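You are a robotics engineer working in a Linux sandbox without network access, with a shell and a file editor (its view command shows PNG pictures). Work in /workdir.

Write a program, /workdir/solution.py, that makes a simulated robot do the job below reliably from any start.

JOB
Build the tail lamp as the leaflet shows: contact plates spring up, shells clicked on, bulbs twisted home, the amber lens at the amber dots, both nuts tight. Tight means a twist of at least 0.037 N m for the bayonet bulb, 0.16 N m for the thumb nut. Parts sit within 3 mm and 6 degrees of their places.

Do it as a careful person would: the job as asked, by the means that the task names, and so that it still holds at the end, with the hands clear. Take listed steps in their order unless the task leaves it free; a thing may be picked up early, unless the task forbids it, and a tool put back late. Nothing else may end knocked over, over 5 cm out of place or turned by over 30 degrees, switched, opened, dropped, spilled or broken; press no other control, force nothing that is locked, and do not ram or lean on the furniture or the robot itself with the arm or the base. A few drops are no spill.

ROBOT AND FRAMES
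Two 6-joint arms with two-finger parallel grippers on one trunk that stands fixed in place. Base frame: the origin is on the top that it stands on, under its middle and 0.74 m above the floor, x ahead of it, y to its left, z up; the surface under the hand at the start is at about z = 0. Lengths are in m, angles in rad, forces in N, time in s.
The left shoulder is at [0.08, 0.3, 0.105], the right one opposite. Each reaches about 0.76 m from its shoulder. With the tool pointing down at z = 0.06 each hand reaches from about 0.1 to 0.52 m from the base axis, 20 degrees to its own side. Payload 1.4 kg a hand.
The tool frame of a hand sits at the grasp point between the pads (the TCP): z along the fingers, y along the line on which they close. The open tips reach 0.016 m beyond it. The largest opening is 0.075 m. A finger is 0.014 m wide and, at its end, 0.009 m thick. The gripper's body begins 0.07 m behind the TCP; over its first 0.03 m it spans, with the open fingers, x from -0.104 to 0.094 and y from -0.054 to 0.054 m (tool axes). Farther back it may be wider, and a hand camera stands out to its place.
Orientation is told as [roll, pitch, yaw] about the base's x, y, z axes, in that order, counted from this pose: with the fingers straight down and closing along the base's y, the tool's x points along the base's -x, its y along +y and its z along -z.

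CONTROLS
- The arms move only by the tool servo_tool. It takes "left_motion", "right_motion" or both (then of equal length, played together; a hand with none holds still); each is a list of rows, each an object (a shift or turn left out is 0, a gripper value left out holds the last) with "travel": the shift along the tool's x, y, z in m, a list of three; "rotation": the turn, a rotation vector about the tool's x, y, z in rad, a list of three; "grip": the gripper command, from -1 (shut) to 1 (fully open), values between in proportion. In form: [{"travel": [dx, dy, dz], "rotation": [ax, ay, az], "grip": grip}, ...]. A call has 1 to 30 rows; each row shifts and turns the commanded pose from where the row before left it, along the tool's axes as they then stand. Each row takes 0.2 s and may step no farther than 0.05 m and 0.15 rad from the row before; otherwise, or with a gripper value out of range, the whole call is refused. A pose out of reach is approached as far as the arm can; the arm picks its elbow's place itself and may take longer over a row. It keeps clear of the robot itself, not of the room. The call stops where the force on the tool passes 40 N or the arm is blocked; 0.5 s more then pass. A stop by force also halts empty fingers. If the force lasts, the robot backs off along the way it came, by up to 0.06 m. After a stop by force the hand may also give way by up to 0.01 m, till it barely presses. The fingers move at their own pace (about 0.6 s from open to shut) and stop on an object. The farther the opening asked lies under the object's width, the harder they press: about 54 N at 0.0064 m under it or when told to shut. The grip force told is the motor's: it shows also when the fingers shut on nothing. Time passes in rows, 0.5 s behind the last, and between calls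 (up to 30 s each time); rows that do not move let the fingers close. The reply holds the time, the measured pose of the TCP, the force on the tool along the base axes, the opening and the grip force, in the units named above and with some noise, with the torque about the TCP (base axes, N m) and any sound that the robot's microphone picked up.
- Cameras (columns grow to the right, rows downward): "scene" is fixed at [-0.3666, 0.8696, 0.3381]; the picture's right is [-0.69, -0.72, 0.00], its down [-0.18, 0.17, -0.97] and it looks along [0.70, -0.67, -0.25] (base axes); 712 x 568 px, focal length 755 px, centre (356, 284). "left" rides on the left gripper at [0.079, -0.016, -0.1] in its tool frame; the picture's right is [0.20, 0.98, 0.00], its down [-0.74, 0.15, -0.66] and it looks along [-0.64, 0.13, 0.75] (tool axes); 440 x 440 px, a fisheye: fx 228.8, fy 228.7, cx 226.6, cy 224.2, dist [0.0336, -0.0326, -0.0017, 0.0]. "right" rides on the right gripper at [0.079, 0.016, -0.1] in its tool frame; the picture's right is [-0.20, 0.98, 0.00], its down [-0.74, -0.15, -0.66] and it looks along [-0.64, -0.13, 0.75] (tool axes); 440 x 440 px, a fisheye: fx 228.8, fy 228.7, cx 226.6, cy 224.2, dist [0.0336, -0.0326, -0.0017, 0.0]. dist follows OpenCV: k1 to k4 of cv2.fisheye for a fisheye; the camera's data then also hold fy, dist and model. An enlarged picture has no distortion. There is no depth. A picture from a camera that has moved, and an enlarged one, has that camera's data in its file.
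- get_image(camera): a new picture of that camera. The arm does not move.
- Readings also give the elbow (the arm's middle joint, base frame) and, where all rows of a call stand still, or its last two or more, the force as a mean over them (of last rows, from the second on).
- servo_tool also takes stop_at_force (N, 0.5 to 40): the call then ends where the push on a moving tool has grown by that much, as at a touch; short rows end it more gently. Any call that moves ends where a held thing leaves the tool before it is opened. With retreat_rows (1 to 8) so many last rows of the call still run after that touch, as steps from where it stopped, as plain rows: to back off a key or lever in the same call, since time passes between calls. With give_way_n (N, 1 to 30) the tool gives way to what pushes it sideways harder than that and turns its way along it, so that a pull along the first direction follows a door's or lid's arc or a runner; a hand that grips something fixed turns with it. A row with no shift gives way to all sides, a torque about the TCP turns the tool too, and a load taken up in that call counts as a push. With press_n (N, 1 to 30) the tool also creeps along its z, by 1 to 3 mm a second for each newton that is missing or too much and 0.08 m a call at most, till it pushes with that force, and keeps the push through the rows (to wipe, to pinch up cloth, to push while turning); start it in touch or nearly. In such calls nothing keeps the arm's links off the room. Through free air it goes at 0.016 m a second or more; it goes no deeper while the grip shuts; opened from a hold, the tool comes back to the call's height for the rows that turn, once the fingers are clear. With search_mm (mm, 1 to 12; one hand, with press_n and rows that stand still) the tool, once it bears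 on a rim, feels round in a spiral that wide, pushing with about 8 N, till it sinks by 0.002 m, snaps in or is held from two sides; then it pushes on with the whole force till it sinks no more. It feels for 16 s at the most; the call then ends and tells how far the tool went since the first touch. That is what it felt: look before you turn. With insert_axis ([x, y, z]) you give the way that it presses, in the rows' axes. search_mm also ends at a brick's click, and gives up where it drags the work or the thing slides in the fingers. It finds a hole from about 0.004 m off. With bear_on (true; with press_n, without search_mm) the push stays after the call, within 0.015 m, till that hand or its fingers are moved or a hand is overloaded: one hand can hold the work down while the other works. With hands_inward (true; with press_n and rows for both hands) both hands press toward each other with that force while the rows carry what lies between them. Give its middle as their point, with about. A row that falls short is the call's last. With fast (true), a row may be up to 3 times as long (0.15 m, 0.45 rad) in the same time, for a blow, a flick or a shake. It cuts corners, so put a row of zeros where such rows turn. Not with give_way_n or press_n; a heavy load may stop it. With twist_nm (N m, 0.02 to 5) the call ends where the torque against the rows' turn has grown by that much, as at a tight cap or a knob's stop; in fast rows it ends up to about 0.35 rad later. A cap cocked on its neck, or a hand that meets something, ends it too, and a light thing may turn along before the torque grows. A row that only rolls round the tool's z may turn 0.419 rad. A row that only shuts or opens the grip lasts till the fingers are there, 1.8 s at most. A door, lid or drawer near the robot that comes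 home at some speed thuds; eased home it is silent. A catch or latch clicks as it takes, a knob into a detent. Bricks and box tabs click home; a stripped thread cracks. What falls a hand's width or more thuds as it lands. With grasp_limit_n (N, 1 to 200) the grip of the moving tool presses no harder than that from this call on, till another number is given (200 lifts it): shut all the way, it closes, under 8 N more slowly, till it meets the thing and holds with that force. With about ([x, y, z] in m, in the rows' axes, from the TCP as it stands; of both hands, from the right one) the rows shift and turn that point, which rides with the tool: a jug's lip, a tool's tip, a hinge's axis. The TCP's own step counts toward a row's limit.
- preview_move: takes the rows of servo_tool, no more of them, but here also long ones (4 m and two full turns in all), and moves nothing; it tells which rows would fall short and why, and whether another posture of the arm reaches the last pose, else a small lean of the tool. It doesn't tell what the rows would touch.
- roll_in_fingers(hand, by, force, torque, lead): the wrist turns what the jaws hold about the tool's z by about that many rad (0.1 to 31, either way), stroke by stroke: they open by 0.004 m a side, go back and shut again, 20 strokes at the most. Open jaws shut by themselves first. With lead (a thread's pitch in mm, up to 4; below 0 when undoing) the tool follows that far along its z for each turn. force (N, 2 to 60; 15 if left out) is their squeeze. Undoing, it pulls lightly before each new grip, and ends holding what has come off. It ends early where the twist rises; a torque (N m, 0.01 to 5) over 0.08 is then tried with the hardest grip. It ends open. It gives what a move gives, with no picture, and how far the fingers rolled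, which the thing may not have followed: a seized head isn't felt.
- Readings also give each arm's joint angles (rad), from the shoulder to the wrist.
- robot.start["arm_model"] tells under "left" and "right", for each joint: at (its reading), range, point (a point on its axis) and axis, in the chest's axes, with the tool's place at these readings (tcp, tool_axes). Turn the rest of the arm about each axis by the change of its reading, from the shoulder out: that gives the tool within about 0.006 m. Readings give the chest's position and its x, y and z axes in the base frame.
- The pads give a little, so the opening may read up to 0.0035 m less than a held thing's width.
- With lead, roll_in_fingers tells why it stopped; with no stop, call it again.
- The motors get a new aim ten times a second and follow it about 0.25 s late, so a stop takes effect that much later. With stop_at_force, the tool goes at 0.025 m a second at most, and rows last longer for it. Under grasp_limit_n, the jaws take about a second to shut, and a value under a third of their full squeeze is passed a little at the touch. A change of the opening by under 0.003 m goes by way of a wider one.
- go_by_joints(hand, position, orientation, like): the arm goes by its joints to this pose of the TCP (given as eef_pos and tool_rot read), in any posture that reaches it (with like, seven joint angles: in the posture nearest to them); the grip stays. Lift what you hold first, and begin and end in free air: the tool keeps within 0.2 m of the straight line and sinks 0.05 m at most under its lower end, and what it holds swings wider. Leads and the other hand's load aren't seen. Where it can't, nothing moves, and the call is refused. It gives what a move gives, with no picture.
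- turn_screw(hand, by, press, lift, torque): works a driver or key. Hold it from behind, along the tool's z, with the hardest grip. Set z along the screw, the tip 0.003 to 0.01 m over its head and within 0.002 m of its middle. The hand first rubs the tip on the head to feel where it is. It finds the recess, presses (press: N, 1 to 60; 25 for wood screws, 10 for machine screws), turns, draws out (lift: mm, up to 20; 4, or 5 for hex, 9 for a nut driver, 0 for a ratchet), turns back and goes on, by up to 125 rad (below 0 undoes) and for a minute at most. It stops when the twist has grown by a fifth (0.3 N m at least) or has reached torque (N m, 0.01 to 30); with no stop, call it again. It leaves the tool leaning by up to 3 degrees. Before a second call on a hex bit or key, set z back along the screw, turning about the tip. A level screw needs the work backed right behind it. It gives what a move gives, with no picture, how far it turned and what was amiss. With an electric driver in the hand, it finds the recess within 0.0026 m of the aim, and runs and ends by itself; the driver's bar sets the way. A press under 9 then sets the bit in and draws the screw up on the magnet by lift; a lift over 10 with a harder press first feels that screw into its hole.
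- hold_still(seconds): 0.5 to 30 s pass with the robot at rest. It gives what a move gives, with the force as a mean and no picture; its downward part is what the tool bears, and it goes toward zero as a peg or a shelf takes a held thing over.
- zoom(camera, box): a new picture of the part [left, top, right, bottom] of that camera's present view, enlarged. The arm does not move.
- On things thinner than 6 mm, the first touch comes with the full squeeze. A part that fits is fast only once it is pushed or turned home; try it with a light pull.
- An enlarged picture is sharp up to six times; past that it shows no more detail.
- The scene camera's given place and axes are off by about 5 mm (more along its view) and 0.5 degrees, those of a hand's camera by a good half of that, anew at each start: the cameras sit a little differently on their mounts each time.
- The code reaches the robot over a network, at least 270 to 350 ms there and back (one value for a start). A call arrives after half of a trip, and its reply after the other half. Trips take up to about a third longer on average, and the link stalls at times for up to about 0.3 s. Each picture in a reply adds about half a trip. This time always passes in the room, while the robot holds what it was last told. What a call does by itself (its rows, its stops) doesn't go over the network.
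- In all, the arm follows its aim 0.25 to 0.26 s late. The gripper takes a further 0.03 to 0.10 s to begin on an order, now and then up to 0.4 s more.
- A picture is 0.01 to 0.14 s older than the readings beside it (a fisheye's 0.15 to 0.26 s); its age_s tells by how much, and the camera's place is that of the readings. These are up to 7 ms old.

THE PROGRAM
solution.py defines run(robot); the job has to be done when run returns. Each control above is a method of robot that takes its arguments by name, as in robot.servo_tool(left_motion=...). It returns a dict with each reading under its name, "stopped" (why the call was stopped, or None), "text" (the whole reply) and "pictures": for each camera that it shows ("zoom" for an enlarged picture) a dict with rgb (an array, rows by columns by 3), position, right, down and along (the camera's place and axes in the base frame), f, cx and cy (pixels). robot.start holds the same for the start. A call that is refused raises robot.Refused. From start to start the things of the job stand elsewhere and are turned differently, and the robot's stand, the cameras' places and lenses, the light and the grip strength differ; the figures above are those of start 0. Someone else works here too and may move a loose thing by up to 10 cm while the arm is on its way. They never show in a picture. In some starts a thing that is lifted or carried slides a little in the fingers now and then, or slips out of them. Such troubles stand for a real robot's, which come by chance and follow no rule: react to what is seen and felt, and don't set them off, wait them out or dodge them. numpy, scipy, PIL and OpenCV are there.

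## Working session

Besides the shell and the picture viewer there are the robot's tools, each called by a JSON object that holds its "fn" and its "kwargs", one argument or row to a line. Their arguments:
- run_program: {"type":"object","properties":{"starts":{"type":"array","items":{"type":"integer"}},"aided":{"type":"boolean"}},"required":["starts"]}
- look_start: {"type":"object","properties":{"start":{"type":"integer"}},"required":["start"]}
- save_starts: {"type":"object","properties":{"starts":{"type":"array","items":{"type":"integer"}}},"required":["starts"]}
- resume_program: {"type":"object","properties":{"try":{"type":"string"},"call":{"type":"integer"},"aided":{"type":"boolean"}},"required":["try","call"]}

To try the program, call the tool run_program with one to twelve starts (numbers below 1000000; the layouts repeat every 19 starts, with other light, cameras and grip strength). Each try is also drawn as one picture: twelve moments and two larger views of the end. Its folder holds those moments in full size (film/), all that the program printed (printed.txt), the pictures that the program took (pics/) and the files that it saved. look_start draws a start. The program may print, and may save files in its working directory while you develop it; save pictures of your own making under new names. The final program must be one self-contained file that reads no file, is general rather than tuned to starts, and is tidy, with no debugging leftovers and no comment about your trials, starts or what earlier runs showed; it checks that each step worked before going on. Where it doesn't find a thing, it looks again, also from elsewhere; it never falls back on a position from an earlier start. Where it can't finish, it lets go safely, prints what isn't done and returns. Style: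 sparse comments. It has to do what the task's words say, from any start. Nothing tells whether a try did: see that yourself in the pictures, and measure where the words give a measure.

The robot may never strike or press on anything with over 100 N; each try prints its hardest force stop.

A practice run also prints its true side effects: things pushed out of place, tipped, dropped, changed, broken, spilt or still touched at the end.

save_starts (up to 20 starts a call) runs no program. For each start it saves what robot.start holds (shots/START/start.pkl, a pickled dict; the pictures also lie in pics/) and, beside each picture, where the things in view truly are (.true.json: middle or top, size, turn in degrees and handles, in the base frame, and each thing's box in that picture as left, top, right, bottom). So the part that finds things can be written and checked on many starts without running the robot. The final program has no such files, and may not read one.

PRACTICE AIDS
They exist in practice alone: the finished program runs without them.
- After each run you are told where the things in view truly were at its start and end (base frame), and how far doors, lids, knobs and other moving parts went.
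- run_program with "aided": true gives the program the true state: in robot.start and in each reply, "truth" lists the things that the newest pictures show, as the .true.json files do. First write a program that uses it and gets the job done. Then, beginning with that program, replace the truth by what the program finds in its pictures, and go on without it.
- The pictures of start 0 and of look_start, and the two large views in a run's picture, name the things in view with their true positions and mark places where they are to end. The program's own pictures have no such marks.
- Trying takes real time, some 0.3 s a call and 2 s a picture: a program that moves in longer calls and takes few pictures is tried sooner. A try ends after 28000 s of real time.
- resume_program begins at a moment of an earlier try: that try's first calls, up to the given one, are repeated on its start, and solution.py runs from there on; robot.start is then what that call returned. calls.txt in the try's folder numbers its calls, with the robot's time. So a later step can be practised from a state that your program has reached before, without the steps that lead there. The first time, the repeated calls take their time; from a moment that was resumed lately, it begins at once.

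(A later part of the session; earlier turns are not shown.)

```bash
cd /workdir && cat src/a_base.py src/e_kin.py src/f_belief.py src/g_arm.py
```

```text
"""Builds the tail lamp: contact plates, shells, bulbs, lenses, bezel and thumb nuts."""
import copy
import itertools
import re
from collections import namedtuple

import cv2
import numpy as np
from scipy.spatial.transform import Rotation

MM = 1e-3
DEG = np.pi / 180
EX, EY, EZ = np.eye(3)
TOOL_DOWN = np.diag([-1.0, 1.0, -1.0])
HANDS = ("left", "right")
OPENING = 0.075


# ---------------------------------------------------------------- geometry

def rot(vector):
    return Rotation.from_rotvec(vector).as_matrix()


def unrot(matrix):
    return Rotation.from_matrix(matrix).as_rotvec()


def norm(v):
    return np.linalg.norm(v, axis=-1)


def unit(v):
    v = np.asarray(v, float)
    return v / (norm(v)[..., None] + 1e-12)


def flat(v):
    return np.asarray(v) * [1.0, 1.0, 0.0]


def angle(a, b):
    return np.arccos(np.clip((unit(a) * unit(b)).sum(-1), -1, 1))


def turn_onto(a, b):
    """The smallest rotation that takes direction a to direction b."""
    axis = np.cross(a, b)
    if norm(axis) < 1e-9:
        axis = np.cross(a, [0.6, 0.8, 0.0])
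    return rot(unit(axis) * angle(a, b))


def steps(reach, step):
    return np.arange(-(reach // step), reach // step + 1) * step


class Pose:
    """Axes and a place; arrays of poses can be composed and indexed."""

    def __init__(self, R=np.eye(3), p=np.zeros(3)):
        self.R, self.p = np.array(R, float), np.array(p, float)

    def __matmul__(self, other):
        return Pose(self.R @ other.R, (self.R @ other.p[..., None])[..., 0] + self.p)

    def __getitem__(self, index):
        return Pose(self.R[index], self.p[index])

    def __call__(self, points):
        return np.asarray(points) @ self.R.T + self.p

    @property
    def inv(self):
        return Pose(self.R.T, -self.R.T @ self.p)

    @property
    def z(self):
        return self.R[..., 2]

    def shifted(self, shift):
        return Pose(self.R, self.p + shift)

    def moved(self, step):
        """Shifted by step[:3] and turned by step[3:] about its own origin, in the parent's axes."""
        return Pose(rot(step[3:]) @ self.R, self.p + step[:3])

    def minus(self, other):
        return np.r_[self.p - other.p, unrot(self.R @ other.R.T)]


def stack(poses):
    return Pose([pose.R for pose in poses], [pose.p for pose in poses])


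def turns(count):
    return stack([Pose(rot(EZ * 2 * np.pi * i / count)) for i in range(count)])


# ---------------------------------------------------------------- kinematics

class Linkage:
    """Closed-form kinematics. Joints: swing, shoulder, elbow, wrist pitch, wrist side, roll."""

    def __init__(self, model, chest):
        used = [i for i, (low, high) in enumerate(model["range"]) if high > low]
        points, axes = np.array(model["point"])[used] + chest, np.array(model["axis"])[used]
        tool = Pose(np.array(model["tool_axes"]).T, np.array(model["tcp"]) + chest)
        wrist = points[5] + axes[5] * ((points[4] - points[5]) @ axes[5])
        self.base = flat(points[0])
        self.shoulder = np.array([norm(flat(points[1]) - self.base), points[1][2]])
        self.lengths = norm(np.diff([*points[1:4], wrist], axis=0))
        self.wrist = tool.inv(wrist)
        zero = self.joints(tool.R, tool.p) - np.array(model["at"])[used]
        self.limits = np.array(model["range"])[used] + zero[:, None]
        self.limits[[0, 4, 5]] = np.outer(np.minimum(np.ptp(self.limits[[0, 4, 5]], axis=1) / 2, 2.5), [-1, 1])

    def joints(self, R, p):
        """Joint angles for tool poses (arrays of them too); not a number where out of reach."""
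        w = p + R @ self.wrist - self.base
        swing = np.arctan2(w[..., 1], w[..., 0])
        out = unit(flat(w))
        across, z = np.cross(EZ, out), R[..., 2]
        side = np.arcsin(np.clip((z * across).sum(-1), -1, 1))
        pitch = np.pi - np.arctan2((z * out).sum(-1), -z[..., 2])
        roll = np.arctan2((R[..., 0] * across).sum(-1), (R[..., 1] * across).sum(-1))
        upper, fore, hand = self.lengths
        r = norm(flat(w)) - hand * np.sin(pitch) - self.shoulder[0]
        h = w[..., 2] - hand * np.cos(pitch) - self.shoulder[1]
        cosine = (r * r + h * h - upper ** 2 - fore ** 2) / (2 * upper * fore)
        elbow = np.arccos(np.where(np.abs(cosine) < 1, cosine, np.nan))
        shoulder = np.arctan2(r, h) - np.arctan2(fore * np.sin(elbow), upper + fore * np.cos(elbow))
        return np.stack([swing, shoulder, elbow, pitch - shoulder - elbow, side, roll], -1)

    def chain(self, q):
        """Tool axes and place, and a point on and the axis of each joint."""
        q = np.asarray(q)[..., None]
        out = np.cos(q[..., 0, :]) * EX + np.sin(q[..., 0, :]) * EY
        across = np.cross(EZ, out)
        points = [self.base + 0 * out, self.base + out * self.shoulder[0] + EZ * self.shoulder[1]]
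        for i, length in enumerate(self.lengths):
            pitch = q[..., 1:i + 2, :].sum(-2)
            link = out * np.sin(pitch) + EZ * np.cos(pitch)
            points.append(points[-1] + length * link)
        side, roll = q[..., 4, :], q[..., 5, :]
        x, z = np.cross(across, link), link * np.cos(side) + across * np.sin(side)
        y = np.cross(z, x)
        R = np.stack([x * np.cos(roll) + y * np.sin(roll), y * np.cos(roll) - x * np.sin(roll), z], -1)
        axes = np.stack([EZ + 0 * out, across, across, across, -x, z], -2)
        return R, points[-1] - R @ self.wrist, np.stack(points + points[-1:], -2), axes

    def pose(self, q):
        return Pose(*self.chain(q)[:2])

    def jacobian(self, q):
        _, p, points, axes = self.chain(q)
        return np.vstack([np.cross(axes, p - points).T, axes.T])

    def margin(self, q):
        """How far (rad) the joints are from their ends and the elbow from straight."""
        room = np.minimum(q - self.limits[:, 0], self.limits[:, 1] - q).min(-1)
        return np.nan_to_num(np.minimum(room, (q[..., 2] - 0.3) / 2), nan=-9.0)


# ---------------------------------------------------------------- calibration

class Calibration:
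    """A Kalman filter over the lamp's place and each arm's errors, fed by what the hand cameras see."""
    ARM = dict(offset=[2.2 * DEG] * 6, gain=[0.004] * 6, sag=[0.5 * DEG] * 3, base=[1.5 * MM, 1.5 * MM, 0.7 * MM],
               mount=[3.5 * MM] * 3 + [0.3 * DEG] * 3, play=np.array([0.1, 0.1, 0.1, 0.2, 0.2, 0.25]) * DEG,
               drift=[0.15 * DEG] * 6, flex=[0.3 * MM] * 3 + [0.05 * DEG] * 3)

    def __init__(self, links, mounts):
        self.links, self.mounts = links, mounts
        sigma, self.slots = [0.05, 0.05, 0.3], {}
        for hand, (name, values) in itertools.product(HANDS, self.ARM.items()):
            self.slots[hand, name] = np.arange(len(values)) + len(sigma)
            sigma += list(values)
        self.sigma = np.array(sigma)
        self.x, self.P = np.zeros(len(sigma)), np.diag(self.sigma ** 2)

    def joint_errors(self, hand, q, x):
        part = {name: x[self.slots[hand, name]] for name in self.ARM}
        _, tip, points, _ = self.links[hand].chain(q)
        out = norm(flat(np.concatenate([points[..., 1:4, :], tip[..., None, :]], -2) - points[..., :1, :]))
        levers = (out[..., 3:] - out[..., :3]) / [0.3, 0.3, 0.15] - [1, 0.8, 0.3]
        errors = part["offset"] + part["play"] + part["drift"] + part["gain"] * (q - [0, 0.3, 1.6, 1.1, 0, 0])
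        errors[..., 1:4] += part["sag"] * levers
        return errors

    def tool(self, hand, q, x=None):
        """The true pose of a tool whose joints read q."""
        x = self.x if x is None else x
        pose = self.links[hand].pose(q + self.joint_errors(hand, q, x))
        return pose.shifted(x[self.slots[hand, "base"]]).moved(x[self.slots[hand, "flex"]])

    def joints(self, hand, R, p):
        """The joint readings that put a tool at true poses."""
        flex = self.x[self.slots[hand, "flex"]]
        true = self.links[hand].joints(rot(-flex[3:]) @ R, p - self.x[self.slots[hand, "base"]] - flex[:3])
        return true - self.joint_errors(hand, true - self.joint_errors(hand, true, self.x), self.x)

    def mount(self, hand, x=None):
        return self.mounts[hand].moved((self.x if x is None else x)[self.slots[hand, "mount"]])

    def camera(self, hand, q, x=None):
        return self.tool(hand, q, x) @ self.mount(hand, x)

    def lamp(self, x=None):
        x = self.x if x is None else x
        return Pose(rot(EZ * x[2]), flat(x[:3]))

    def forget(self, hand, travel):
        """Lets the errors that depend on posture and load fade as the joints travel."""
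        for name, keep in (("play", np.exp(-travel / (2 * DEG))), ("drift", np.exp(-travel.max() / (40 * DEG))),
                           ("flex", np.exp(-travel.max() / (5 * DEG)))):
            i = self.slots[hand, name]
            keep = np.minimum(np.broadcast_to(keep, len(i)), 0.97)
            self.x[i] *= keep
            self.P[i] *= keep[:, None]
            self.P[:, i] *= keep
            self.P[i, i] += (1 - keep ** 2) * self.sigma[i] ** 2

    def slopes(self, hand, q, thing):
        """How a thing's pose, a function of the state, would seem to move in the hand's camera."""
        camera, pose = self.camera(hand, q), thing(self.x)
        H = np.zeros((6, len(self.x)))
        for i in np.concatenate([range(3)] + [self.slots[hand, name] for name in self.ARM]):
            x = self.x + 1e-6 * (np.arange(len(self.x)) == i)
            H[:, i] = (camera @ self.camera(hand, q, x).inv @ thing(x)).minus(pose) * 1e6
        return H

    def doubt(self, H):
        return H @ self.P @ H.T + np.linalg.inv(spread(0.15 * MM, 0.05 * DEG))

    def absorb(self, H, change, info):
        """Takes in a fit that moved by change from its prior doubt(H) on the information info."""
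        prior = np.linalg.inv(self.doubt(H))
        gain = self.P @ H.T @ prior
        self.x += gain @ change
        self.P -= gain @ (self.doubt(H) - np.linalg.inv(prior + info)) @ gain.T


# ---------------------------------------------------------------- one arm

class Failed(Exception):
    """A step that did not work out."""


# How far each joint trails its command, and a dying shake in units of that.
FRICTION = np.radians([0.3, 0.5, -0.6, 1.1, 0.7, 1.2])
SHAKE = (1.1, 1.1, 1, 1, 0.9, 0.7, 0.4)
STIFFNESS = 2300.0


def hull(opening):
    """Points on the fingers, the gripper's body and its camera, in the tool frame."""
    finger = [(7, 0, 16), (-7, 0, 16), (7, 9, 16), (-7, 9, 16), (7, 9, 2), (-15, 5, 2), (7, 10, -14), (-27, 4, -14),
              (7, 14, -30), (-39, 4, -30), (-15, 10, -30), (7, 26, -50), (-55, 4, -45), (-25, 16, -48),
              (7, 40, -62), (-90, 4, -62), (-45, 24, -62)]
    side = np.vstack([np.array(finger) * MM + EY * opening / 2,
                      block((-100, 0, -100), (9, 54, -70)), block((60, 0, -130), (100, 22, -102))])
    return np.vstack([side, side * [1, -1, 1]])


def between(a, b, count):
    step = b.minus(a)
    return [a.moved(step * (i + 1) / count) for i in range(count)]


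def read_pose(reply, hand):
    return Pose(Rotation.from_euler("xyz", reply[hand + "_tool_rot"]).as_matrix() @ TOOL_DOWN, reply[hand + "_eef_pos"])


class Arm:
    """Moves and looks in true coordinates. read and aim are the tool's pose as the motors tell it and are told it."""

    def __init__(self, cell, hand, start):
        self.cell, self.hand, self.belief = cell, hand, cell.belief
        self.link = self.belief.links[hand]
        self.read = self.aim = read_pose(start, hand)
        self.q = self.link.joints(self.read.R, self.read.p)
        self.lens = View(start["pictures"][hand])
        self.held = self.grasp = self.table = None
        self.parked = False
        self.update(start)

    def update(self, reply):
        if self.hand + "_eef_pos" in reply:
            self.opening, self.force = reply[self.hand + "_grip_width"], np.array(reply[self.hand + "_wrist_force"])
            self.torque = np.array(reply[self.hand + "_ft_torque"])
            self.is_at(read_pose(reply, self.hand))

    def is_at(self, read):
        q = self.link.joints(read.R, read.p)
        if np.isfinite(q).all():
            if np.abs(q - self.q).max() > 0.1 * DEG:
                self.belief.forget(self.hand, np.abs(q - self.q))
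            self.read, self.q = read, q

    @property
    def tool(self):
        return self.belief.tool(self.hand, self.q)

    def joints(self, R, p):
        return self.belief.joints(self.hand, R, p)

    def as_read(self, pose):
        q = self.joints(pose.R, pose.p)
        if not np.isfinite(q).all():
            raise Failed("a pose is out of reach")
        return self.link.pose(q)

    def body(self):
        """Points on the gripper and on what it holds, in the tool frame."""
        load = [self.grasp(solid) for solid in self.held.model.solids()] if self.held else []
        return np.vstack([hull(self.opening)] + [points[::3] for points in load])

    # Moving

    def play(self, aims, grip=None, **options):
        """Commands a series of poses as read."""
        rows = []
        for a, b in zip([self.aim] + aims, aims):
            step = a.inv @ b
            count = int(max(norm(step.p) / 0.049, norm(unrot(step.R)) / 0.148)) + 1
            parts = [a] + between(a, b, count)
            steps = [c.inv @ d for c, d in zip(parts, parts[1:])]
            rows += [{"travel": s.p.tolist(), "rotation": unrot(s.R).tolist()} for s in steps]
        if grip is not None:
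            rows[0]["grip"] = float(np.clip(2 * grip / OPENING - 1, -1, 1))
        for i in range(0, len(rows), 30):
            reply = self.cell.call("servo_tool", **{self.hand + "_motion": rows[i:i + 30]}, **options)
            if reply["stopped"] and "search_mm" not in options or "out of reach" in reply["text"]:
                self.aim = self.read
                raise Failed(f"the {self.hand} hand did not get where it was sent")
        self.aim = aims[-1]

    def grip(self, opening, **options):
        self.play([self.aim], opening, **options)

    def line(self, goal, step=0.02, shake=(), **options):
        """Straight to a pose, keeping the command's lead on the tool. A shake keeps the joints from sticking."""
        change = self.as_read(goal).minus(self.read)
        count = int(max(norm(change[:3]) / step, norm(change[3:]) / (4 * step))) + 1
        aims = between(self.aim, self.aim.moved(change), count)
        if len(shake):
            sizes = np.r_[[shake[0]] * (count - 1), shake]
            sizes[::2] *= -1
            aims += aims[-1:] * (len(shake) - 1)
            shaken = [self.link.joints(aim.R, aim.p) + size * FRICTION for aim, size in zip(aims, sizes)]
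            aims = [self.link.pose(q) if self.link.margin(q) > 0 else aim for q, aim in zip(shaken, aims)] + aims[-1:]
        self.play(aims, **options)

    def settle(self, goal, within=0.7 * MM, tries=3):
        for gain in (1.0, 0.7, 0.6, 0.6)[:tries]:
            error = goal.minus(self.tool)
            if norm(error[:2]) < within and abs(error[2]) < 1.5 * within and norm(error[3:]) < within / 0.06:
                break
            self.line(self.tool.moved(gain * error), shake=SHAKE)

    def sweep(self, goals, **options):
        """Through a series of poses, the first being where the tool is, without making up for what holds it back."""
        lead = self.aim.minus(self.as_read(goals[0]))
        self.play([self.as_read(goal).moved(lead) for goal in goals[1:]], **options)

    def press(self, force, rows=8, **options):
        """Creeps straight down till the hand bears on something with a force."""
        before = self.read
        self.play([self.aim] * rows, press_n=force, insert_axis=(-self.tool.R[2]).tolist(), **options)
        self.aim = self.aim.shifted(self.read.p - before.p)
        self.aim.p[2] = self.read.p[2] - self.force[2] / STIFFNESS

    def relax(self):
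        """Takes the push off what the hand touches."""
        self.play([self.aim.shifted(self.force / STIFFNESS * [0.5, 0.5, 1])] * 2)

    def raised(self, pose, height, body):
        """Joints that hold the body above a height over this pose, leaning outward as far as the wrist needs."""
        across = np.cross(EZ, unit(flat(pose.p - self.link.base)))
        R = rot(-across * np.arange(0, 75, 1.5)[:, None] * DEG) @ pose.R
        lowest = (R[:, 2] @ body.T).min(1) + pose.p[2]
        q = self.joints(R, pose.p + EZ * np.maximum(height - lowest, 0)[:, None])
        margin = self.link.margin(q)
        return q[np.argmax(np.minimum(margin, 2 * DEG))]

    def route(self, goal, height, body, drawn_in):
        def climb(pose):
            lowest = pose(body)[:, 2].min()
            return [self.raised(pose, h, body) for h in np.r_[np.arange(lowest, height, 0.012), height]]
        up, down = climb(self.tool), climb(goal)
        over = np.linspace(up[-1], down[-1], int(np.nan_to_num(np.abs(down[-1] - up[-1]).max()) / (3 * DEG)) + 6)
        share = np.minimum(2 * np.sin(np.linspace(0, np.pi, len(over))), 1)[:, None] * drawn_in
        over[:, 1:4] += share * (np.radians([10, 90, 75]) - over[:, 1:4])
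        return np.array(up + [self.raised(self.belief.tool(self.hand, q), height, body) for q in over] + down[::-1])

    def travel(self, goal, grip=None):
        """Up, over and down to a pose, on the lowest way that clears everything."""
        body, room = self.body(), self.cell.room(self.held)
        routes = []
        for height, drawn_in in itertools.product((0.075, 0.1, 0.13, 0.17), (0, 0.8)):
            path = self.route(goal, height, body, drawn_in)
            if np.isfinite(path).all():
                gaps = room.gaps(np.array([self.belief.tool(self.hand, q)(body) for q in path])).min(1)
                gaps = np.minimum(gaps, room.wrist_gaps(self.link, path))
                routes.append((min(gaps.min() - min(gaps[0], gaps[-1], 0.015), -2 * MM), -height, -drawn_in, path))
                if routes[-1][0] >= -2 * MM:
                    break
        if not routes:
            raise Failed("no way to a pose")
        self.follow(max(routes, key=lambda r: r[:3])[3], grip)

    def follow(self, path, grip=None):
        poses = [self.link.pose(q) for q in path]
        steps = np.array([b.minus(a) for a, b in zip(poses, poses[1:])])
        pace = 0.03 if self.held else 0.04
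        rows = np.r_[0, np.cumsum(np.maximum(norm(steps[:, :3]) / pace, norm(steps[:, 3:]) / 0.135) + 1e-6)]
        count = int(rows[-1]) + 3
        marks = np.cumsum(np.minimum(np.minimum(np.arange(count), np.arange(count)[::-1]) + 1, 2))
        at = marks / marks[-1] * rows[-1]
        aims = [self.link.pose(q) for q in np.column_stack([np.interp(at, rows, joint) for joint in path.T])]
        self.play(aims, grip)
        self.aim = self.aim.moved(0.3 * self.read.minus(self.aim))

    # Looking

    def view(self, picture):
        view = View(picture)
        self.is_at(view.told @ self.belief.mounts[self.hand].inv)
        view.q, view.hand, view.opening = self.q, self.hand, self.opening
        view.pose = self.belief.camera(self.hand, self.q)
        return view

    def look(self):
        return self.view(self.cell.call("get_image", camera=self.hand)["pictures"][self.hand])

    def zoom(self, points, margin=8 * MM):
        self.lens.pose = self.belief.camera(self.hand, self.q)
        u = self.lens.pixels(points)
        half = max(np.ptp(u, axis=0).max() / 2 + margin * self.lens.scale(points.mean(0)), self.lens.size[0] / 12)
        half = min(half, self.lens.size.min() / 2)
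        middle = np.clip((u.min(0) + u.max(0)) / 2, half, self.lens.size - half)
        box = np.round(np.r_[middle - half, middle + half]).astype(int).tolist()
        return self.view(self.cell.call("zoom", camera=self.hand, box=box)["pictures"]["zoom"])

    def unblocked(self, view, but=None):
        """A view from where the camera is now believed to be, without the gripper and the things other than but."""
        tool = self.belief.tool(self.hand, view.q)
        view.pose = tool @ self.belief.mount(self.hand)
        solids = [tool(solid) for solid in Fingers(view.opening).solids()]
        for thing in self.cell.things:
            pose = tool @ self.grasp if thing is self.held else thing.pose
            nearer = but is None or norm(pose.p - view.pose.p) < norm(but.pose.p - view.pose.p) - 0.02
            if thing.sure and thing is not but and nearer:
                solids += [pose(solid) for solid in thing.model.solids()]
        return view.behind(solids)

    def calibrate(self, view, model, thing, least):
        """Fits a thing whose pose follows from the filter's state, and lets the filter learn from it."""
        H = self.belief.slopes(self.hand, view.q, thing)
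        pose, doubt = thing(self.belief.x), self.belief.doubt(H)
        sigma = np.sqrt(np.diag(doubt))
        fit = locate(view, model, pose, np.linalg.inv(doubt), np.clip(3.5 * sigma[:3].max(), 4 * MM, 0.07),
                     2 * sigma[2], min(2.5 * sigma[5], 10 * DEG))
        good = fit.share > 0.55 and fit.count > least
        if good:
            self.belief.absorb(H, fit.pose.minus(pose), fit.info)
        return good

    def sight_lamp(self, view=None, least=25):
        return self.calibrate(self.unblocked(view or self.look()), LAMP, self.belief.lamp, least)

    def sight_fingers(self, view):
        view.pose = self.belief.camera(self.hand, view.q)
        return self.calibrate(view, Fingers(view.opening), lambda x: self.belief.tool(self.hand, view.q, x), 70)
```

```bash
cd /workdir && cat src/b_vision.py src/c_models.py src/d_kinds.py
```

```text
# ---------------------------------------------------------------- pictures

class View:
    """A picture with its camera model; pose is where the camera is believed to be."""

    def __init__(self, picture, pose=None):
        axes = np.column_stack([picture["right"], picture["down"], picture["along"]])
        self.told = Pose(Rotation.from_matrix(axes).as_matrix(), picture["position"])
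        self.pose = pose or self.told
        self.rgb = np.asarray(picture["rgb"], np.float32)
        self.size = np.array(self.rgb.shape[1::-1])
        self.f = np.array([picture["f"], picture.get("fy", picture["f"])])
        self.centre = np.array([picture["cx"], picture["cy"]]) - 0.5
        self.dist = picture.get("dist")
        self.smooth = cv2.GaussianBlur(self.rgb, (0, 0), 0.7)
        self.log = np.log(self.smooth + 12)
        self.hidden = np.zeros(self.rgb.shape[:2], np.uint8)
        if self.dist is not None:
            rim = cv2.morphologyEx(np.uint8(self.rgb.max(2) < 3), cv2.MORPH_OPEN, np.ones((5, 5)))
            self.hidden = cv2.dilate(rim, np.ones((9, 9)))

    def bend(self, t):
        return 1 + np.polyval(np.r_[self.dist[::-1], 0], t * t)

    def pixels(self, points):
        c = (points - self.pose.p) @ self.pose.R
        if self.dist is None:
            return c[..., :2] / np.maximum(c[..., 2:], MM) * self.f + self.centre
        r = norm(c[..., :2]) + 1e-12
        t = np.minimum(np.arctan2(r, c[..., 2]), 1.6)
        return c[..., :2] * (t * self.bend(t) / r)[..., None] * self.f + self.centre

    def rays(self, pixels):
        x = (np.asarray(pixels, float) - self.centre) / self.f
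        if self.dist is None:
            return unit(np.concatenate([x, np.ones_like(x[..., :1])], -1)) @ self.pose.R.T
        t = r = norm(x)[..., None]
        for _ in range(10):
            t = np.minimum(r / self.bend(t), 1.6)
        return np.concatenate([unit(x) * np.sin(t), np.cos(t)], -1) @ self.pose.R.T

    def on_plane(self, pixels, z):
        d = self.rays(pixels)
        return self.pose.p + d * (z - self.pose.p[2]) / np.minimum(d[..., 2:], -0.02)

    def scale(self, point):
        """Pixels per metre at a point."""
        return self.f[0] / norm(point - self.pose.p)

    def shows(self, pixels, margin=3):
        inside = ((pixels >= margin) & (pixels < self.size - 1 - margin)).all(-1)
        u = np.clip(np.round(pixels), 0, self.size - 1).astype(int)
        return inside & (self.hidden[u[..., 1], u[..., 0]] == 0)

    def outline(self, solids):
        """The mask of convex solids, each given by its corners."""
        mask = np.zeros_like(self.hidden)
        for corners in solids:
            u = np.clip(self.pixels(corners), -3000, 3000)
            cv2.fillConvexPoly(mask, cv2.convexHull(np.int32(np.round(u * 8))), 1, shift=3)
        return mask

    def behind(self, solids):
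        """This view without the parts of it that the solids cover."""
        view = copy.copy(self)
        if solids:
            grow = 2 * int(self.f[0] / 400 + 2) + 1
            view.hidden = self.hidden | cv2.dilate(self.outline(solids), np.ones((grow, grow)))
        return view


def sample(image, pixels):
    u = np.float32(pixels).reshape(-1, 2)
    rows = np.concatenate([u, np.zeros((-len(u) % 256, 2), np.float32)]).reshape(-1, 256, 2)
    values = cv2.remap(image, rows, None, cv2.INTER_LINEAR, borderMode=cv2.BORDER_REPLICATE)
    return values.reshape(-1, *image.shape[2:])[:len(u)].reshape(*np.shape(pixels)[:-1], *image.shape[2:])


# ---------------------------------------------------------------- fitting edges

# Sample points of a model's visible edges, their tangents, the direction to the edge's outer side,
# and the change of colour expected from outside to inside (zero where any change will do).
Edges = namedtuple("Edges", "points tangents outward change")
Fit = namedtuple("Fit", "pose share count info")
ANY, DARKER, BLUER, COPPER = np.zeros(3), unit([-1, -1, -1]), unit([-1, 0, 1]), unit([1, 0.55, 0.1])


def edge(points, tangents, outward, change=ANY):
    return Edges(*np.broadcast_arrays(points, tangents, outward, change))


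def join(parts):
    return Edges(*map(np.concatenate, zip(*parts)))


def select(edges, keep):
    return Edges(*(x[keep] for x in edges))


def line(a, b, count, outward, change=ANY):
    a, b = np.array(a) * MM, np.array(b) * MM
    return edge(a + (b - a) * (np.arange(count)[:, None] + 0.5) / count, unit(b - a), outward, change)


def spokes(count):
    t = np.arange(count) * 2 * np.pi / count
    return np.column_stack([np.cos(t), np.sin(t), 0 * t])


def circle(centre, radius, count, change=ANY):
    out = spokes(count)
    return edge((np.array(centre) + radius * out) * MM, np.cross(EZ, out), out, change)


def in_picture(view, model, pose):
    """A model's edges as a view shows them: points in space, pixels, outward normals and colour changes."""
    edges = model.edges(pose.inv(view.pose.p))
    points = pose(edges.points)
    u = view.pixels(points)
    along = unit(view.pixels(points + edges.tangents @ pose.R.T * 1e-4) - u)
    normals = along[:, ::-1] * [1, -1]
    side = ((view.pixels(points + edges.outward @ pose.R.T * 1e-4) - u) * normals).sum(1)
    normals *= np.where(side < 0, -1, 1)[:, None]
    keep = view.shows(u)
    return points[keep], u[keep], normals[keep], edges.change[keep]


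def contrast(step, change):
    """How well a colour step from outside to inside fits the one expected."""
    grey = step.mean(-1, keepdims=True)
    free = norm(grey + 2.5 * (step - grey)) * 0.6
    return np.where(norm(change) > 0, (step * change).sum(-1), free)


def edge_image(view, model):
    return view.smooth / 80 if model.linear else view.log


def find_edges(view, model, u, normals, change, reach):
    """Along each normal: the offset of the best edge, and its strength (zero where there is none)."""
    s = np.arange(-reach - 1.5, reach + 1.6, 0.5)
    across = u[:, None] + normals[:, None] * s[:, None]
    along = normals[:, None, ::-1] * [1, -1]
    profile = sum(sample(edge_image(view, model), across + k * along) for k in (-1.2, 0, 1.2)) / 3
    response = contrast(profile[:, :-4] - profile[:, 4:], change[:, None])
    before, here, after, s = response[:, :-2], response[:, 1:-1], response[:, 2:], s[3:-3]
    peaks = np.where((here >= before) & (here > after), np.sqrt(np.clip(here, 0, 0.5)), 0)
    best = np.arange(len(u)), np.argmax(peaks * np.exp(-(s / reach) ** 2), 1)
    a, b, c = before[best], here[best], after[best]
    offset = s[best[1]] + np.clip(0.25 * (a - c) / np.minimum(a - 2 * b + c, -1e-6), -0.3, 0.3)
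    return offset, np.where((peaks[best] > 0) & (b > model.faintest), b, 0)


def spread(shift, turn):
    """An information matrix from standard deviations."""
    return np.diag(1 / np.r_[np.broadcast_to(shift, 3), np.broadcast_to(turn, 3)] ** 2)


def fit_edges(views, model, pose, prior, reach=8.0, mean=None):
    """Moves the model onto the views' edges, held to mean (else its first pose) by the information prior."""
    mean, near = mean or pose, max(1.0, model.rough * views[0].scale(pose.p))
    for reach in np.geomspace(max(reach, 2 * near), 2 * near, 7):
        rows, offsets, weights, total = [], [], [], 0
        for view in views:
            points, u, normals, change = in_picture(view, model, pose)
            if len(u) == 0:
                continue
            offset, strength = find_edges(view, model, u, normals, change, reach)
            slope = np.column_stack([((view.pixels(points + e * 1e-5) - u) * normals).sum(1) for e in np.eye(3)]) * 1e5
            rows.append(np.hstack([slope, np.cross(points - pose.p, slope)]))
            offsets.append(offset)
            weights.append(np.minimum(strength / (3 * model.faintest), 1))
            total += len(u)
        if total < 8:
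            return Fit(pose, 0.0, 0, np.zeros((6, 6)))
        J, offset, weight = np.vstack(rows), np.concatenate(offsets), np.concatenate(weights)
        step = np.zeros(6)
        for width in reach * np.array([0.8, 0.5, 0.35, 0.3]):
            w = weight / (1 + ((offset - J @ step) / width) ** 2) ** 2 / (0.75 * reach) ** 2
            info = J.T @ (J * w[:, None])
            step = np.linalg.solve(info + prior, J.T @ (w * offset) - prior @ pose.minus(mean))
        pose = pose.moved(step)
    count = int(((np.abs(offset - J @ step) < near) & (weight > 0)).sum())
    return Fit(pose, count / total, count, info)


def slide_edges(view, model, pose, reach, step=2.0):
    """The shift in the picture (pixels) at which the model's edges match best, and its score."""
    _, u, normals, change = in_picture(view, model, pose)
    if len(u) < 8:
        return np.zeros(2), 0.0
    grid = steps(reach, step)
    shifts = np.stack(np.meshgrid(grid, grid), -1).reshape(-1, 2)
    shifts = shifts[norm(shifts) <= reach + 0.01]
    every = slice(None, None, len(u) // 120 + 1)
    at, normals, change = u[every] + shifts[:, None], normals[every], change[every]
    image = cv2.GaussianBlur(edge_image(view, model), (0, 0), 0.6 * step)
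    along = normals[:, ::-1] * [1, -1]
    across = contrast(sample(image, at - normals * step) - sample(image, at + normals * step), change)
    stray = contrast(sample(image, at - along * step) - sample(image, at + along * step), ANY)
    score = (np.clip(across - stray, -2 * model.faintest, 5 * model.faintest) * view.shows(at)).mean(1)
    best = np.argmax(score)
    return shifts[best], score[best] / (5 * model.faintest)


def locate(view, model, pose, prior, across, deep=0.0, turn=0.0):
    """Searches for the model across and along the line of sight and round its own axis, then fits it."""
    middle = pose(model.middle)
    sight, scale = middle - view.pose.p, view.scale(middle)
    step = max(2.0, across * scale / 16, model.radius * scale / 40)
    slack = 1.5 * step / (model.radius * scale)
    tries = []
    for depth, spin in itertools.product(steps(deep, slack * norm(sight)), steps(turn, slack)):
        turned = pose @ Pose(rot(EZ * spin))
        shift, score = slide_edges(view, model, turned.shifted(unit(sight) * depth), across * scale, step)
        ray = view.rays(view.pixels(middle) + shift)
        tries.append((score, turned.shifted(ray * (norm(sight) + depth) - sight)))
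    starts = [pose] + [start for _, start in sorted(tries, key=lambda t: -t[0])[:2]]
    fits = [fit_edges([view], model, start, prior, 2.5 * step, pose) for start in starts]
    most = max(fit.count / (fit.share + 1e-9) for fit in fits)
    return max(fits, key=lambda fit: fit.share * most + fit.count)


# ---------------------------------------------------------------- the things (sizes in mm)

class Model:
    linear = False
    faintest = 0.035
    rough = 0.0


class Round(Model):
    """A turned part: its outer profile as (radius, height) pairs from the foot up, and the circles that show."""

    def __init__(self, profile, circles, bore=(0, 0), change=ANY, rough=0.0):
        self.radii, self.heights = np.array(profile, float).T * MM
        self.radius, self.height = self.radii.max(), self.heights[-1]
        self.middle = EZ * self.height / 2
        self.circles, self.bore, self.change, self.rough = circles, np.array(bore) * MM, np.array(change), rough * MM

    def contains(self, points):
        r, z = norm(points[..., :2]), points[..., 2]
        solid = r < np.interp(z, self.heights, self.radii, left=0, right=0) - 0.15 * MM
        return solid & ~((r < self.bore[0] + 0.15 * MM) & (z > self.bore[1]))

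    def sides(self, eye):
        r, z = self.radii, self.heights
        parts = []
        for r0, z0, r1, z1 in zip(r, z, r[1:], z[1:]):
            if z1 - z0 < 0.2 * MM:
                continue
            slope = (r1 - r0) / (z1 - z0)
            cosine = (r0 + slope * (eye[2] - z0)) / (norm(eye[:2]) + 1e-9)
            if abs(cosine) >= 1:
                continue
            count = int(np.hypot(r1 - r0, z1 - z0) / self.radius * 10) + 1
            for sign in (-1, 1):
                t = np.arctan2(eye[1], eye[0]) + sign * np.arccos(cosine)
                out = np.array([np.cos(t), np.sin(t), 0])
                parts.append(line((out * r0 + EZ * z0) / MM, (out * r1 + EZ * z1) / MM, count, out - slope * EZ))
        return parts

    def rims(self, eye):
        """The stretches of the profile's corners that lie on the outline."""
        r, z = np.r_[0, self.radii, 0], np.r_[0, self.heights, self.height]
        parts = []
        for i in range(1, len(r) - 1):
            ring = circle((0, 0, z[i] / MM), r[i] / MM, int(20 + 44 * r[i] / self.radius))
            facing = [(((z[k + 1] - z[k]) * ring.outward - (r[k + 1] - r[k]) * EZ) * (eye - ring.points)).sum(1) > 0
                      for k in (i - 1, i)]
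            convex = (r[i] - r[i - 1]) * (z[i + 1] - z[i]) > (r[i + 1] - r[i]) * (z[i] - z[i - 1])
            parts.append(select(ring, (facing[0] != facing[1]) & convex))
        return parts

    def edges(self, eye):
        creases = join([circle((0, 0, z), r, int(20 + 44 * r * MM / self.radius)) for r, z in self.circles])
        edges = join([creases] + self.sides(eye) + self.rims(eye))
        steps = np.linspace(0.15, 1, 24)[:, None] ** 2 * np.hypot(2 * self.radius, self.height)
        toward = unit(eye - edges.points)[:, None] * steps
        visible = ~self.contains(edges.points[:, None] + toward).any(1)
        grazing = ~self.contains(edges.points[:, None] - toward).any(1)
        visible[:len(creases.points)] &= ~grazing[:len(creases.points)]
        away = edges.points - self.middle
        normal = np.cross(edges.tangents, eye - edges.points)
        outward = unit(normal * np.sign((normal * away).sum(1))[:, None])
        return select(Edges(edges.points, edges.tangents, outward, grazing[:, None] * self.change), visible)

    def solids(self):
        rings = [spokes(20) * r + EZ * z for r, z in zip(self.radii, self.heights)]
        return [np.vstack(pair) for pair in zip(rings, rings[1:])]


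class Plate(Model):
    """The contact plate: a black disc with copper rivets and an upright T-shaped spring in the plane x = -3."""
    radius, height, middle = 13.25 * MM, 14.2 * MM, EZ * 3 * MM
    disc = Round([(12.95, 0), (13.25, 0.5), (13.25, 2.8), (12.4, 3.6)], [(2.5, 3.6)], change=DARKER)
    rivets = np.array([[8.57 * np.cos(a), 8.57 * np.sin(a), 0] for a in np.radians([130, 85, 41, -65, -115])])
    spring = np.array([(-3, k * y, z) for k in (-1, 1) for y, z in ((2.75, 3.6), (14.3, 11.1), (14.3, 14.2))]) * MM

    def hides(self, points, eye):
        """Whether the disc or the spring lies between the points and the eye."""
        a, ray = points / MM, (eye - points) / MM + 1e-9
        at_spring = a + ray * (-3 - a[:, :1]) / ray[:, :1]
        at_disc = a + ray * (1.8 - a[:, 2:]) / ray[:, 2:]
        y, z = np.abs(at_spring[:, 1]), at_spring[:, 2]
        behind_spring = (a[:, 0] + 3) * np.sign(ray[:, 0]) < -0.6
        behind_disc = (a[:, 2] - 1.8) * np.sign(ray[:, 2]) < -1.9
        return (behind_spring & (z > 3.6) & (z < 14.6) & (y < np.where(z > 10.7, 14.7, 3.1))
                | behind_disc & (norm(at_disc[:, :2]) < 13.5))

    def edges(self, eye):
        rim = self.disc.edges(eye)
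        parts = [select(rim, (norm(rim.points[:, :2]) > 10 * MM) & (rim.points[:, 1] < 12.5 * MM))]
        face = np.sign(eye[0] / MM + 3) * np.sign(eye[2] / MM - 12) * 0.35
        parts.append(line((-3 - face, -14.3, 14.2), (-3 - face, 14.3, 14.2), 20, EZ))
        for k in (-1, 1):
            parts += [line((-3 + face, k * 3, 11.1), (-3 + face, k * 14.3, 11.1), 8, -EZ),
                      line((-3, k * 14.3, 11.1), (-3, k * 14.3, 14.2), 4, k * EY),
                      line((-3, k * 2.75, 5), (-3, k * 2.75, 11), 6, k * EY)]
        if eye[2] > 0:
            parts += [circle(self.rivets[0] + EZ * 4.2, 2.35, 20, COPPER), line((-10.8, -2, 3.6), (-10.8, 2, 3.6), 8, -EX, -DARKER)]
            parts += [circle(centre + EZ * 3.7, 1.95, 20, COPPER) for centre in self.rivets[1:]]
            parts += [line((-10.8, k * 2.75, 3.6), (-5, k * 2.75, 3.6), 8, k * EY, -DARKER) for k in (-1, 1)]
        else:
            parts += [circle(centre - EZ * 0.1, 2.0, 20, COPPER) for centre in self.rivets]
        edges = join(parts)
        return select(edges, ~self.hides(edges.points, eye))

    def solids(self):
        return [np.vstack(self.disc.solids()), self.spring]


def block(low, high):
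    """The corners of a box and the middles of its edges and faces."""
    return np.array(list(itertools.product(*np.linspace(low, high, 3).T))) * MM


def rectangle(eye, half, top, bottom, counts, change=ANY):
    """The outline of a slab seen from above: the foot of its near sides and the top of its far ones."""
    sides = []
    for axis, sign in itertools.product((0, 1), (-1, 1)):
        out, along = np.eye(3)[axis] * sign, np.eye(3)[1 - axis] * half[1 - axis]
        middle = out * half[axis] + EZ * (bottom if eye @ out > half[axis] * MM else top)
        sides.append(line(middle - along * 0.95, middle + along * 0.95, counts[axis], out, change))
    return join(sides)


SOCKETS = (66, 0, -66)
STUDS = (125, -125)


class Lamp(Model):
    """The lamp's back in its blue jig; y runs along it toward the amber dots."""
    radius, middle = 120 * MM, EZ * 10 * MM

    def edges(self, eye):
        jig = rectangle(eye, (51.6, 164.9), 6.2, 2.5, (60, 20), BLUER)
        back = rectangle(eye, (28.55, 140.2), 14.25, 8.9, (90, 20), unit(DARKER - 0.8 * BLUER))
        x, y, z = np.abs(back.points.T) / MM
        free = np.where(x < 28, (z > 10) | (x > 21), np.where(z > 10, (y > 90) & (y < 98) | (abs(y - 33) < 8), y < 92))
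        parts = [jig, select(back, free)] + [circle((x, 108, 16), 5.84, 16, COPPER) for x in (-18, 18)]
        parts += [circle((x, y, 8.3), 3.2, 10) for x in (-43, 43) for y in (-156, 156)]
        return join(parts)

    def solids(self):
        return [block((-52, y, 0), (52, y + 55, 23)) for y in range(-165, 165, 55)]


class Bezel(Model):
    radius, height, middle = 100 * MM, 5 * MM, EZ * 2.5 * MM

    def edges(self, eye):
        parts = [rectangle(eye, (28.8, 137.9), 5, 0.2, (70, 16))]
        parts += [circle((0, y, 5), 23.6, 36) for y in SOCKETS] + [circle((0, y, 5), 4.15, 12) for y in STUDS]
        return join(parts)

    def solids(self):
        return [block((-29, y, 0), (29, y + 46, 5)) for y in range(-138, 138, 46)]


class Fingers(Model):
    """The gripper in its tool frame, at an opening."""
    radius, middle = 40 * MM, np.zeros(3)

    def __init__(self, opening):
        self.half = opening / MM / 2 + min(1.04, opening / MM)

    def edges(self, eye):
        parts = []
        for k in (-1, 1):
            def at(x, y, z):
                return x + 0.2, k * (y + self.half), z + 2.5
            parts += [line(at(6.16, 1.43, 14), at(6.73, 6.53, -15.2), 14, k * EY, DARKER),
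                      line(at(6.73, 6.53, -15.2), at(6.96, 11.9, -28.3), 14, k * EY, DARKER),
                      line(at(3.9, 0.8, 16), at(3.9, 1.8, 16), 6, EZ, DARKER),
                      line(at(-4.9, -0.85, 15), at(-38.8, -0.06, -30), 22, -k * EY, DARKER)]
        return join(parts)

    def solids(self):
        levels = [(18.5, -4, 2.2), (-12.5, -27, 6.8), (-27, -39, 12.5), (-48, -64, 26), (-62, -92, 42)]
        parts = [block((-95, y, -100), (9, y + 40, -62)) for y in range(-80, 80, 40)]
        for k in (-1, 1):
            cuts = [np.array([(front, -0.7, z), (back, -0.7, z), (back, 1, z), (front, thick, z), (0, thick, z)])
                    for (z, back, thick), front in zip(levels, (5, 7, 7.2, 8, 8))]
            parts += [(np.vstack(pair) + EY * self.half) * [MM, k * MM, MM] for pair in zip(cuts, cuts[1:])]
        return parts


SHELL = Round([(18.5, 0), (19, 0.5), (19, 19.75), (17.2, 22.1), (10.5, 22.11), (10.5, 33.7)],
              [(19, 0.5), (19, 19.75), (17.2, 22.1), (10.5, 33.7), (8.05, 32.7)], bore=(9, 20))
LENS = Round([(26, 0), (26, 6.9), (23.07, 6.91), (22.58, 34), (21.27, 40), (19.95, 45), (17.2, 50), (14.5, 54),
              (10.2, 57.5), (5.7, 60), (0, 61.2)], [(26, 0), (26, 6.9)])
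BULB = Round([(6.3, 0), (7.5, 0.8), (7.5, 17.8), (7.2, 18.3)]
             + [(9.57 * np.cos(t), 27 + 9.57 * np.sin(t)) for t in np.radians([-20, 0, 20, 40, 60, 80, 90])],
             [(7.5, 0.8), (7.5, 17.8)])
NUT = Round([(7.7, 0), (7.7, 3.79), (10.8, 3.8), (11.8, 4.8), (11.8, 15.1)],
            [(3.43, 0), (7.7, 0), (11.8, 4.8), (11.8, 15.1), (3.43, 15.1)], bore=(3.43, 0), rough=0.3)
PLATE, BEZEL, LAMP = Plate(), Bezel(), Lamp()


# ---------------------------------------------------------------- the kinds of part and how each is held

# pose: the tool in the part's frame; spins: how many turns about the part's axis give the same grasp.
Grasp = namedtuple("Grasp", "pose width spins cost")


def grasp(contact, lean, depth, width, spins=24, turn=0, cost=0.0):
    """Closes along the part's y turned by turn, leaning about that line, the contact depth beyond the TCP."""
    R = rot(EZ * turn * DEG) @ rot(-EY * lean * DEG) @ TOOL_DOWN
    pose = Pose(R, (np.array(contact) - R[:, 2] * depth) * MM)
    return Grasp(pose, width * MM, spins, cost + min(abs(lean) / 30, 1.3) ** 2)


def side_grasps(high, low, depth, width, turns=(0, 180)):
    """Grasps all round a toppled part: at height high from its top's side, at low from its foot's."""
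    leans = [*range(35, 61, 3), *range(65, 116, 10), *range(120, 146, 3), 160, 180]
    return [grasp((0, 0, high if a < 90 else low), k * a, depth, width, 1, turn)
            for a in leans for k in (-1, 1) for turn in turns]


LEANS = (0, 10, -10, 20, -20, 30, -30, 37, -37, 43)

# shade: its colour; squeeze: N; lying: its tilt (degrees) when it lies on its side.
Kind = namedtuple("Kind", "name model shade grasps side_grasps squeeze lying fitting twist")
# Heights of its foot: over all that stands in its place, at the rim it must pass, where it comes to bear,
# the most that counts as in, and when home; push: N.
Fitting = namedtuple("Fitting", "entry rim bears inside rest push")
# turn: the most it may take; torque: the rise that counts as tight; pitch: m a turn.
Twist = namedtuple("Twist", "squeeze turn torque pitch")


def fitting(heights, push):
    return Fitting(*np.array(heights) * MM, push)


CONTACT = Kind("contact plate", PLATE, "dark",
               [grasp((-3, 0, 12.5 + abs(a) / 14), a, 9, 0.7, 1, t) for a in LEANS for t in (90, 270)],
               side_grasps(1.8, 1.8, 11.5, 26.5, (0, 90, 180, 270)), 200, None, fitting((22.5, 22.5, 20, 22, 20), 4), None)
SOCKET = Kind("socket shell", SHELL, "slate", [grasp((0, 0, 15 + abs(a) / 15), a, 9, 38) for a in LEANS],
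              side_grasps(15, 8, 9, 38), 200, 90, fitting((34.5, 34.5, 16, 19, 16), 10), None)
LIGHT = Kind("bulb", BULB, "brass", [grasp((0, 0, 27), a, 7, 19) for a in LEANS], side_grasps(27, 27, 11.5, 19),
             16, 85.5, fitting((50, 50, 36.5, 41, 35), 4), Twist(16, 360 * DEG, 0.06, 5 * MM))
AMBER, RED, WHITE = (Kind(name + " lens", LENS, name, [grasp((0, 0, 25), a, 4, 45.5) for a in LEANS],
                          side_grasps(25, 25, 6, 45.5), 25, 97, fitting((72, 39, 16, 19, 16), 4), None)
                     for name in ("amber", "red", "white"))
FRAME = Kind("bezel", BEZEL, "grey",
             [grasp((0, y, 2.5), a, 10 - abs(a) / 15, 58, 2, 90, (y / 50) ** 2) for a in LEANS for y in (0, 33, -33, 66, -66)],
             [], 200, None, fitting((78, 37, 23, 28, 23), 4), None)
THUMB = Kind("thumb nut", NUT, "brass", [grasp((0, 0, 10.5 + abs(a) / 15), a, 10, 23.6) for a in LEANS],
             side_grasps(12, 7, 11.5, 23.6), 35, 90, fitting((37, 37, 34, 35.7, 28), 4), Twist(35, 4000 * DEG, 0.17, 1 * MM))
KINDS = (CONTACT, SOCKET, LIGHT, AMBER, RED, WHITE, FRAME, THUMB)


def resting(model, R):
    """The model turned by R, on the table with its middle over the origin."""
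    return Pose(R, -flat(R @ model.middle) - EZ * (np.vstack(model.solids()) @ R[2]).min())


class Thing:
    """A part on the table or in the lamp. It is sure once it has been recognised from close by."""

    def __init__(self, kind, pose, votes=0.0):
        self.kind, self.pose, self.votes = kind, pose, votes
        self.seat, self.sure, self.tried = None, False, []

    @property
    def model(self):
        return self.kind.model

    @property
    def middle(self):
        return self.pose(self.model.middle)

    @property
    def points(self):
        return self.pose(np.vstack(self.model.solids()))

    @property
    def upright(self):
        return angle(self.pose.z, EZ) < 45 * DEG
```

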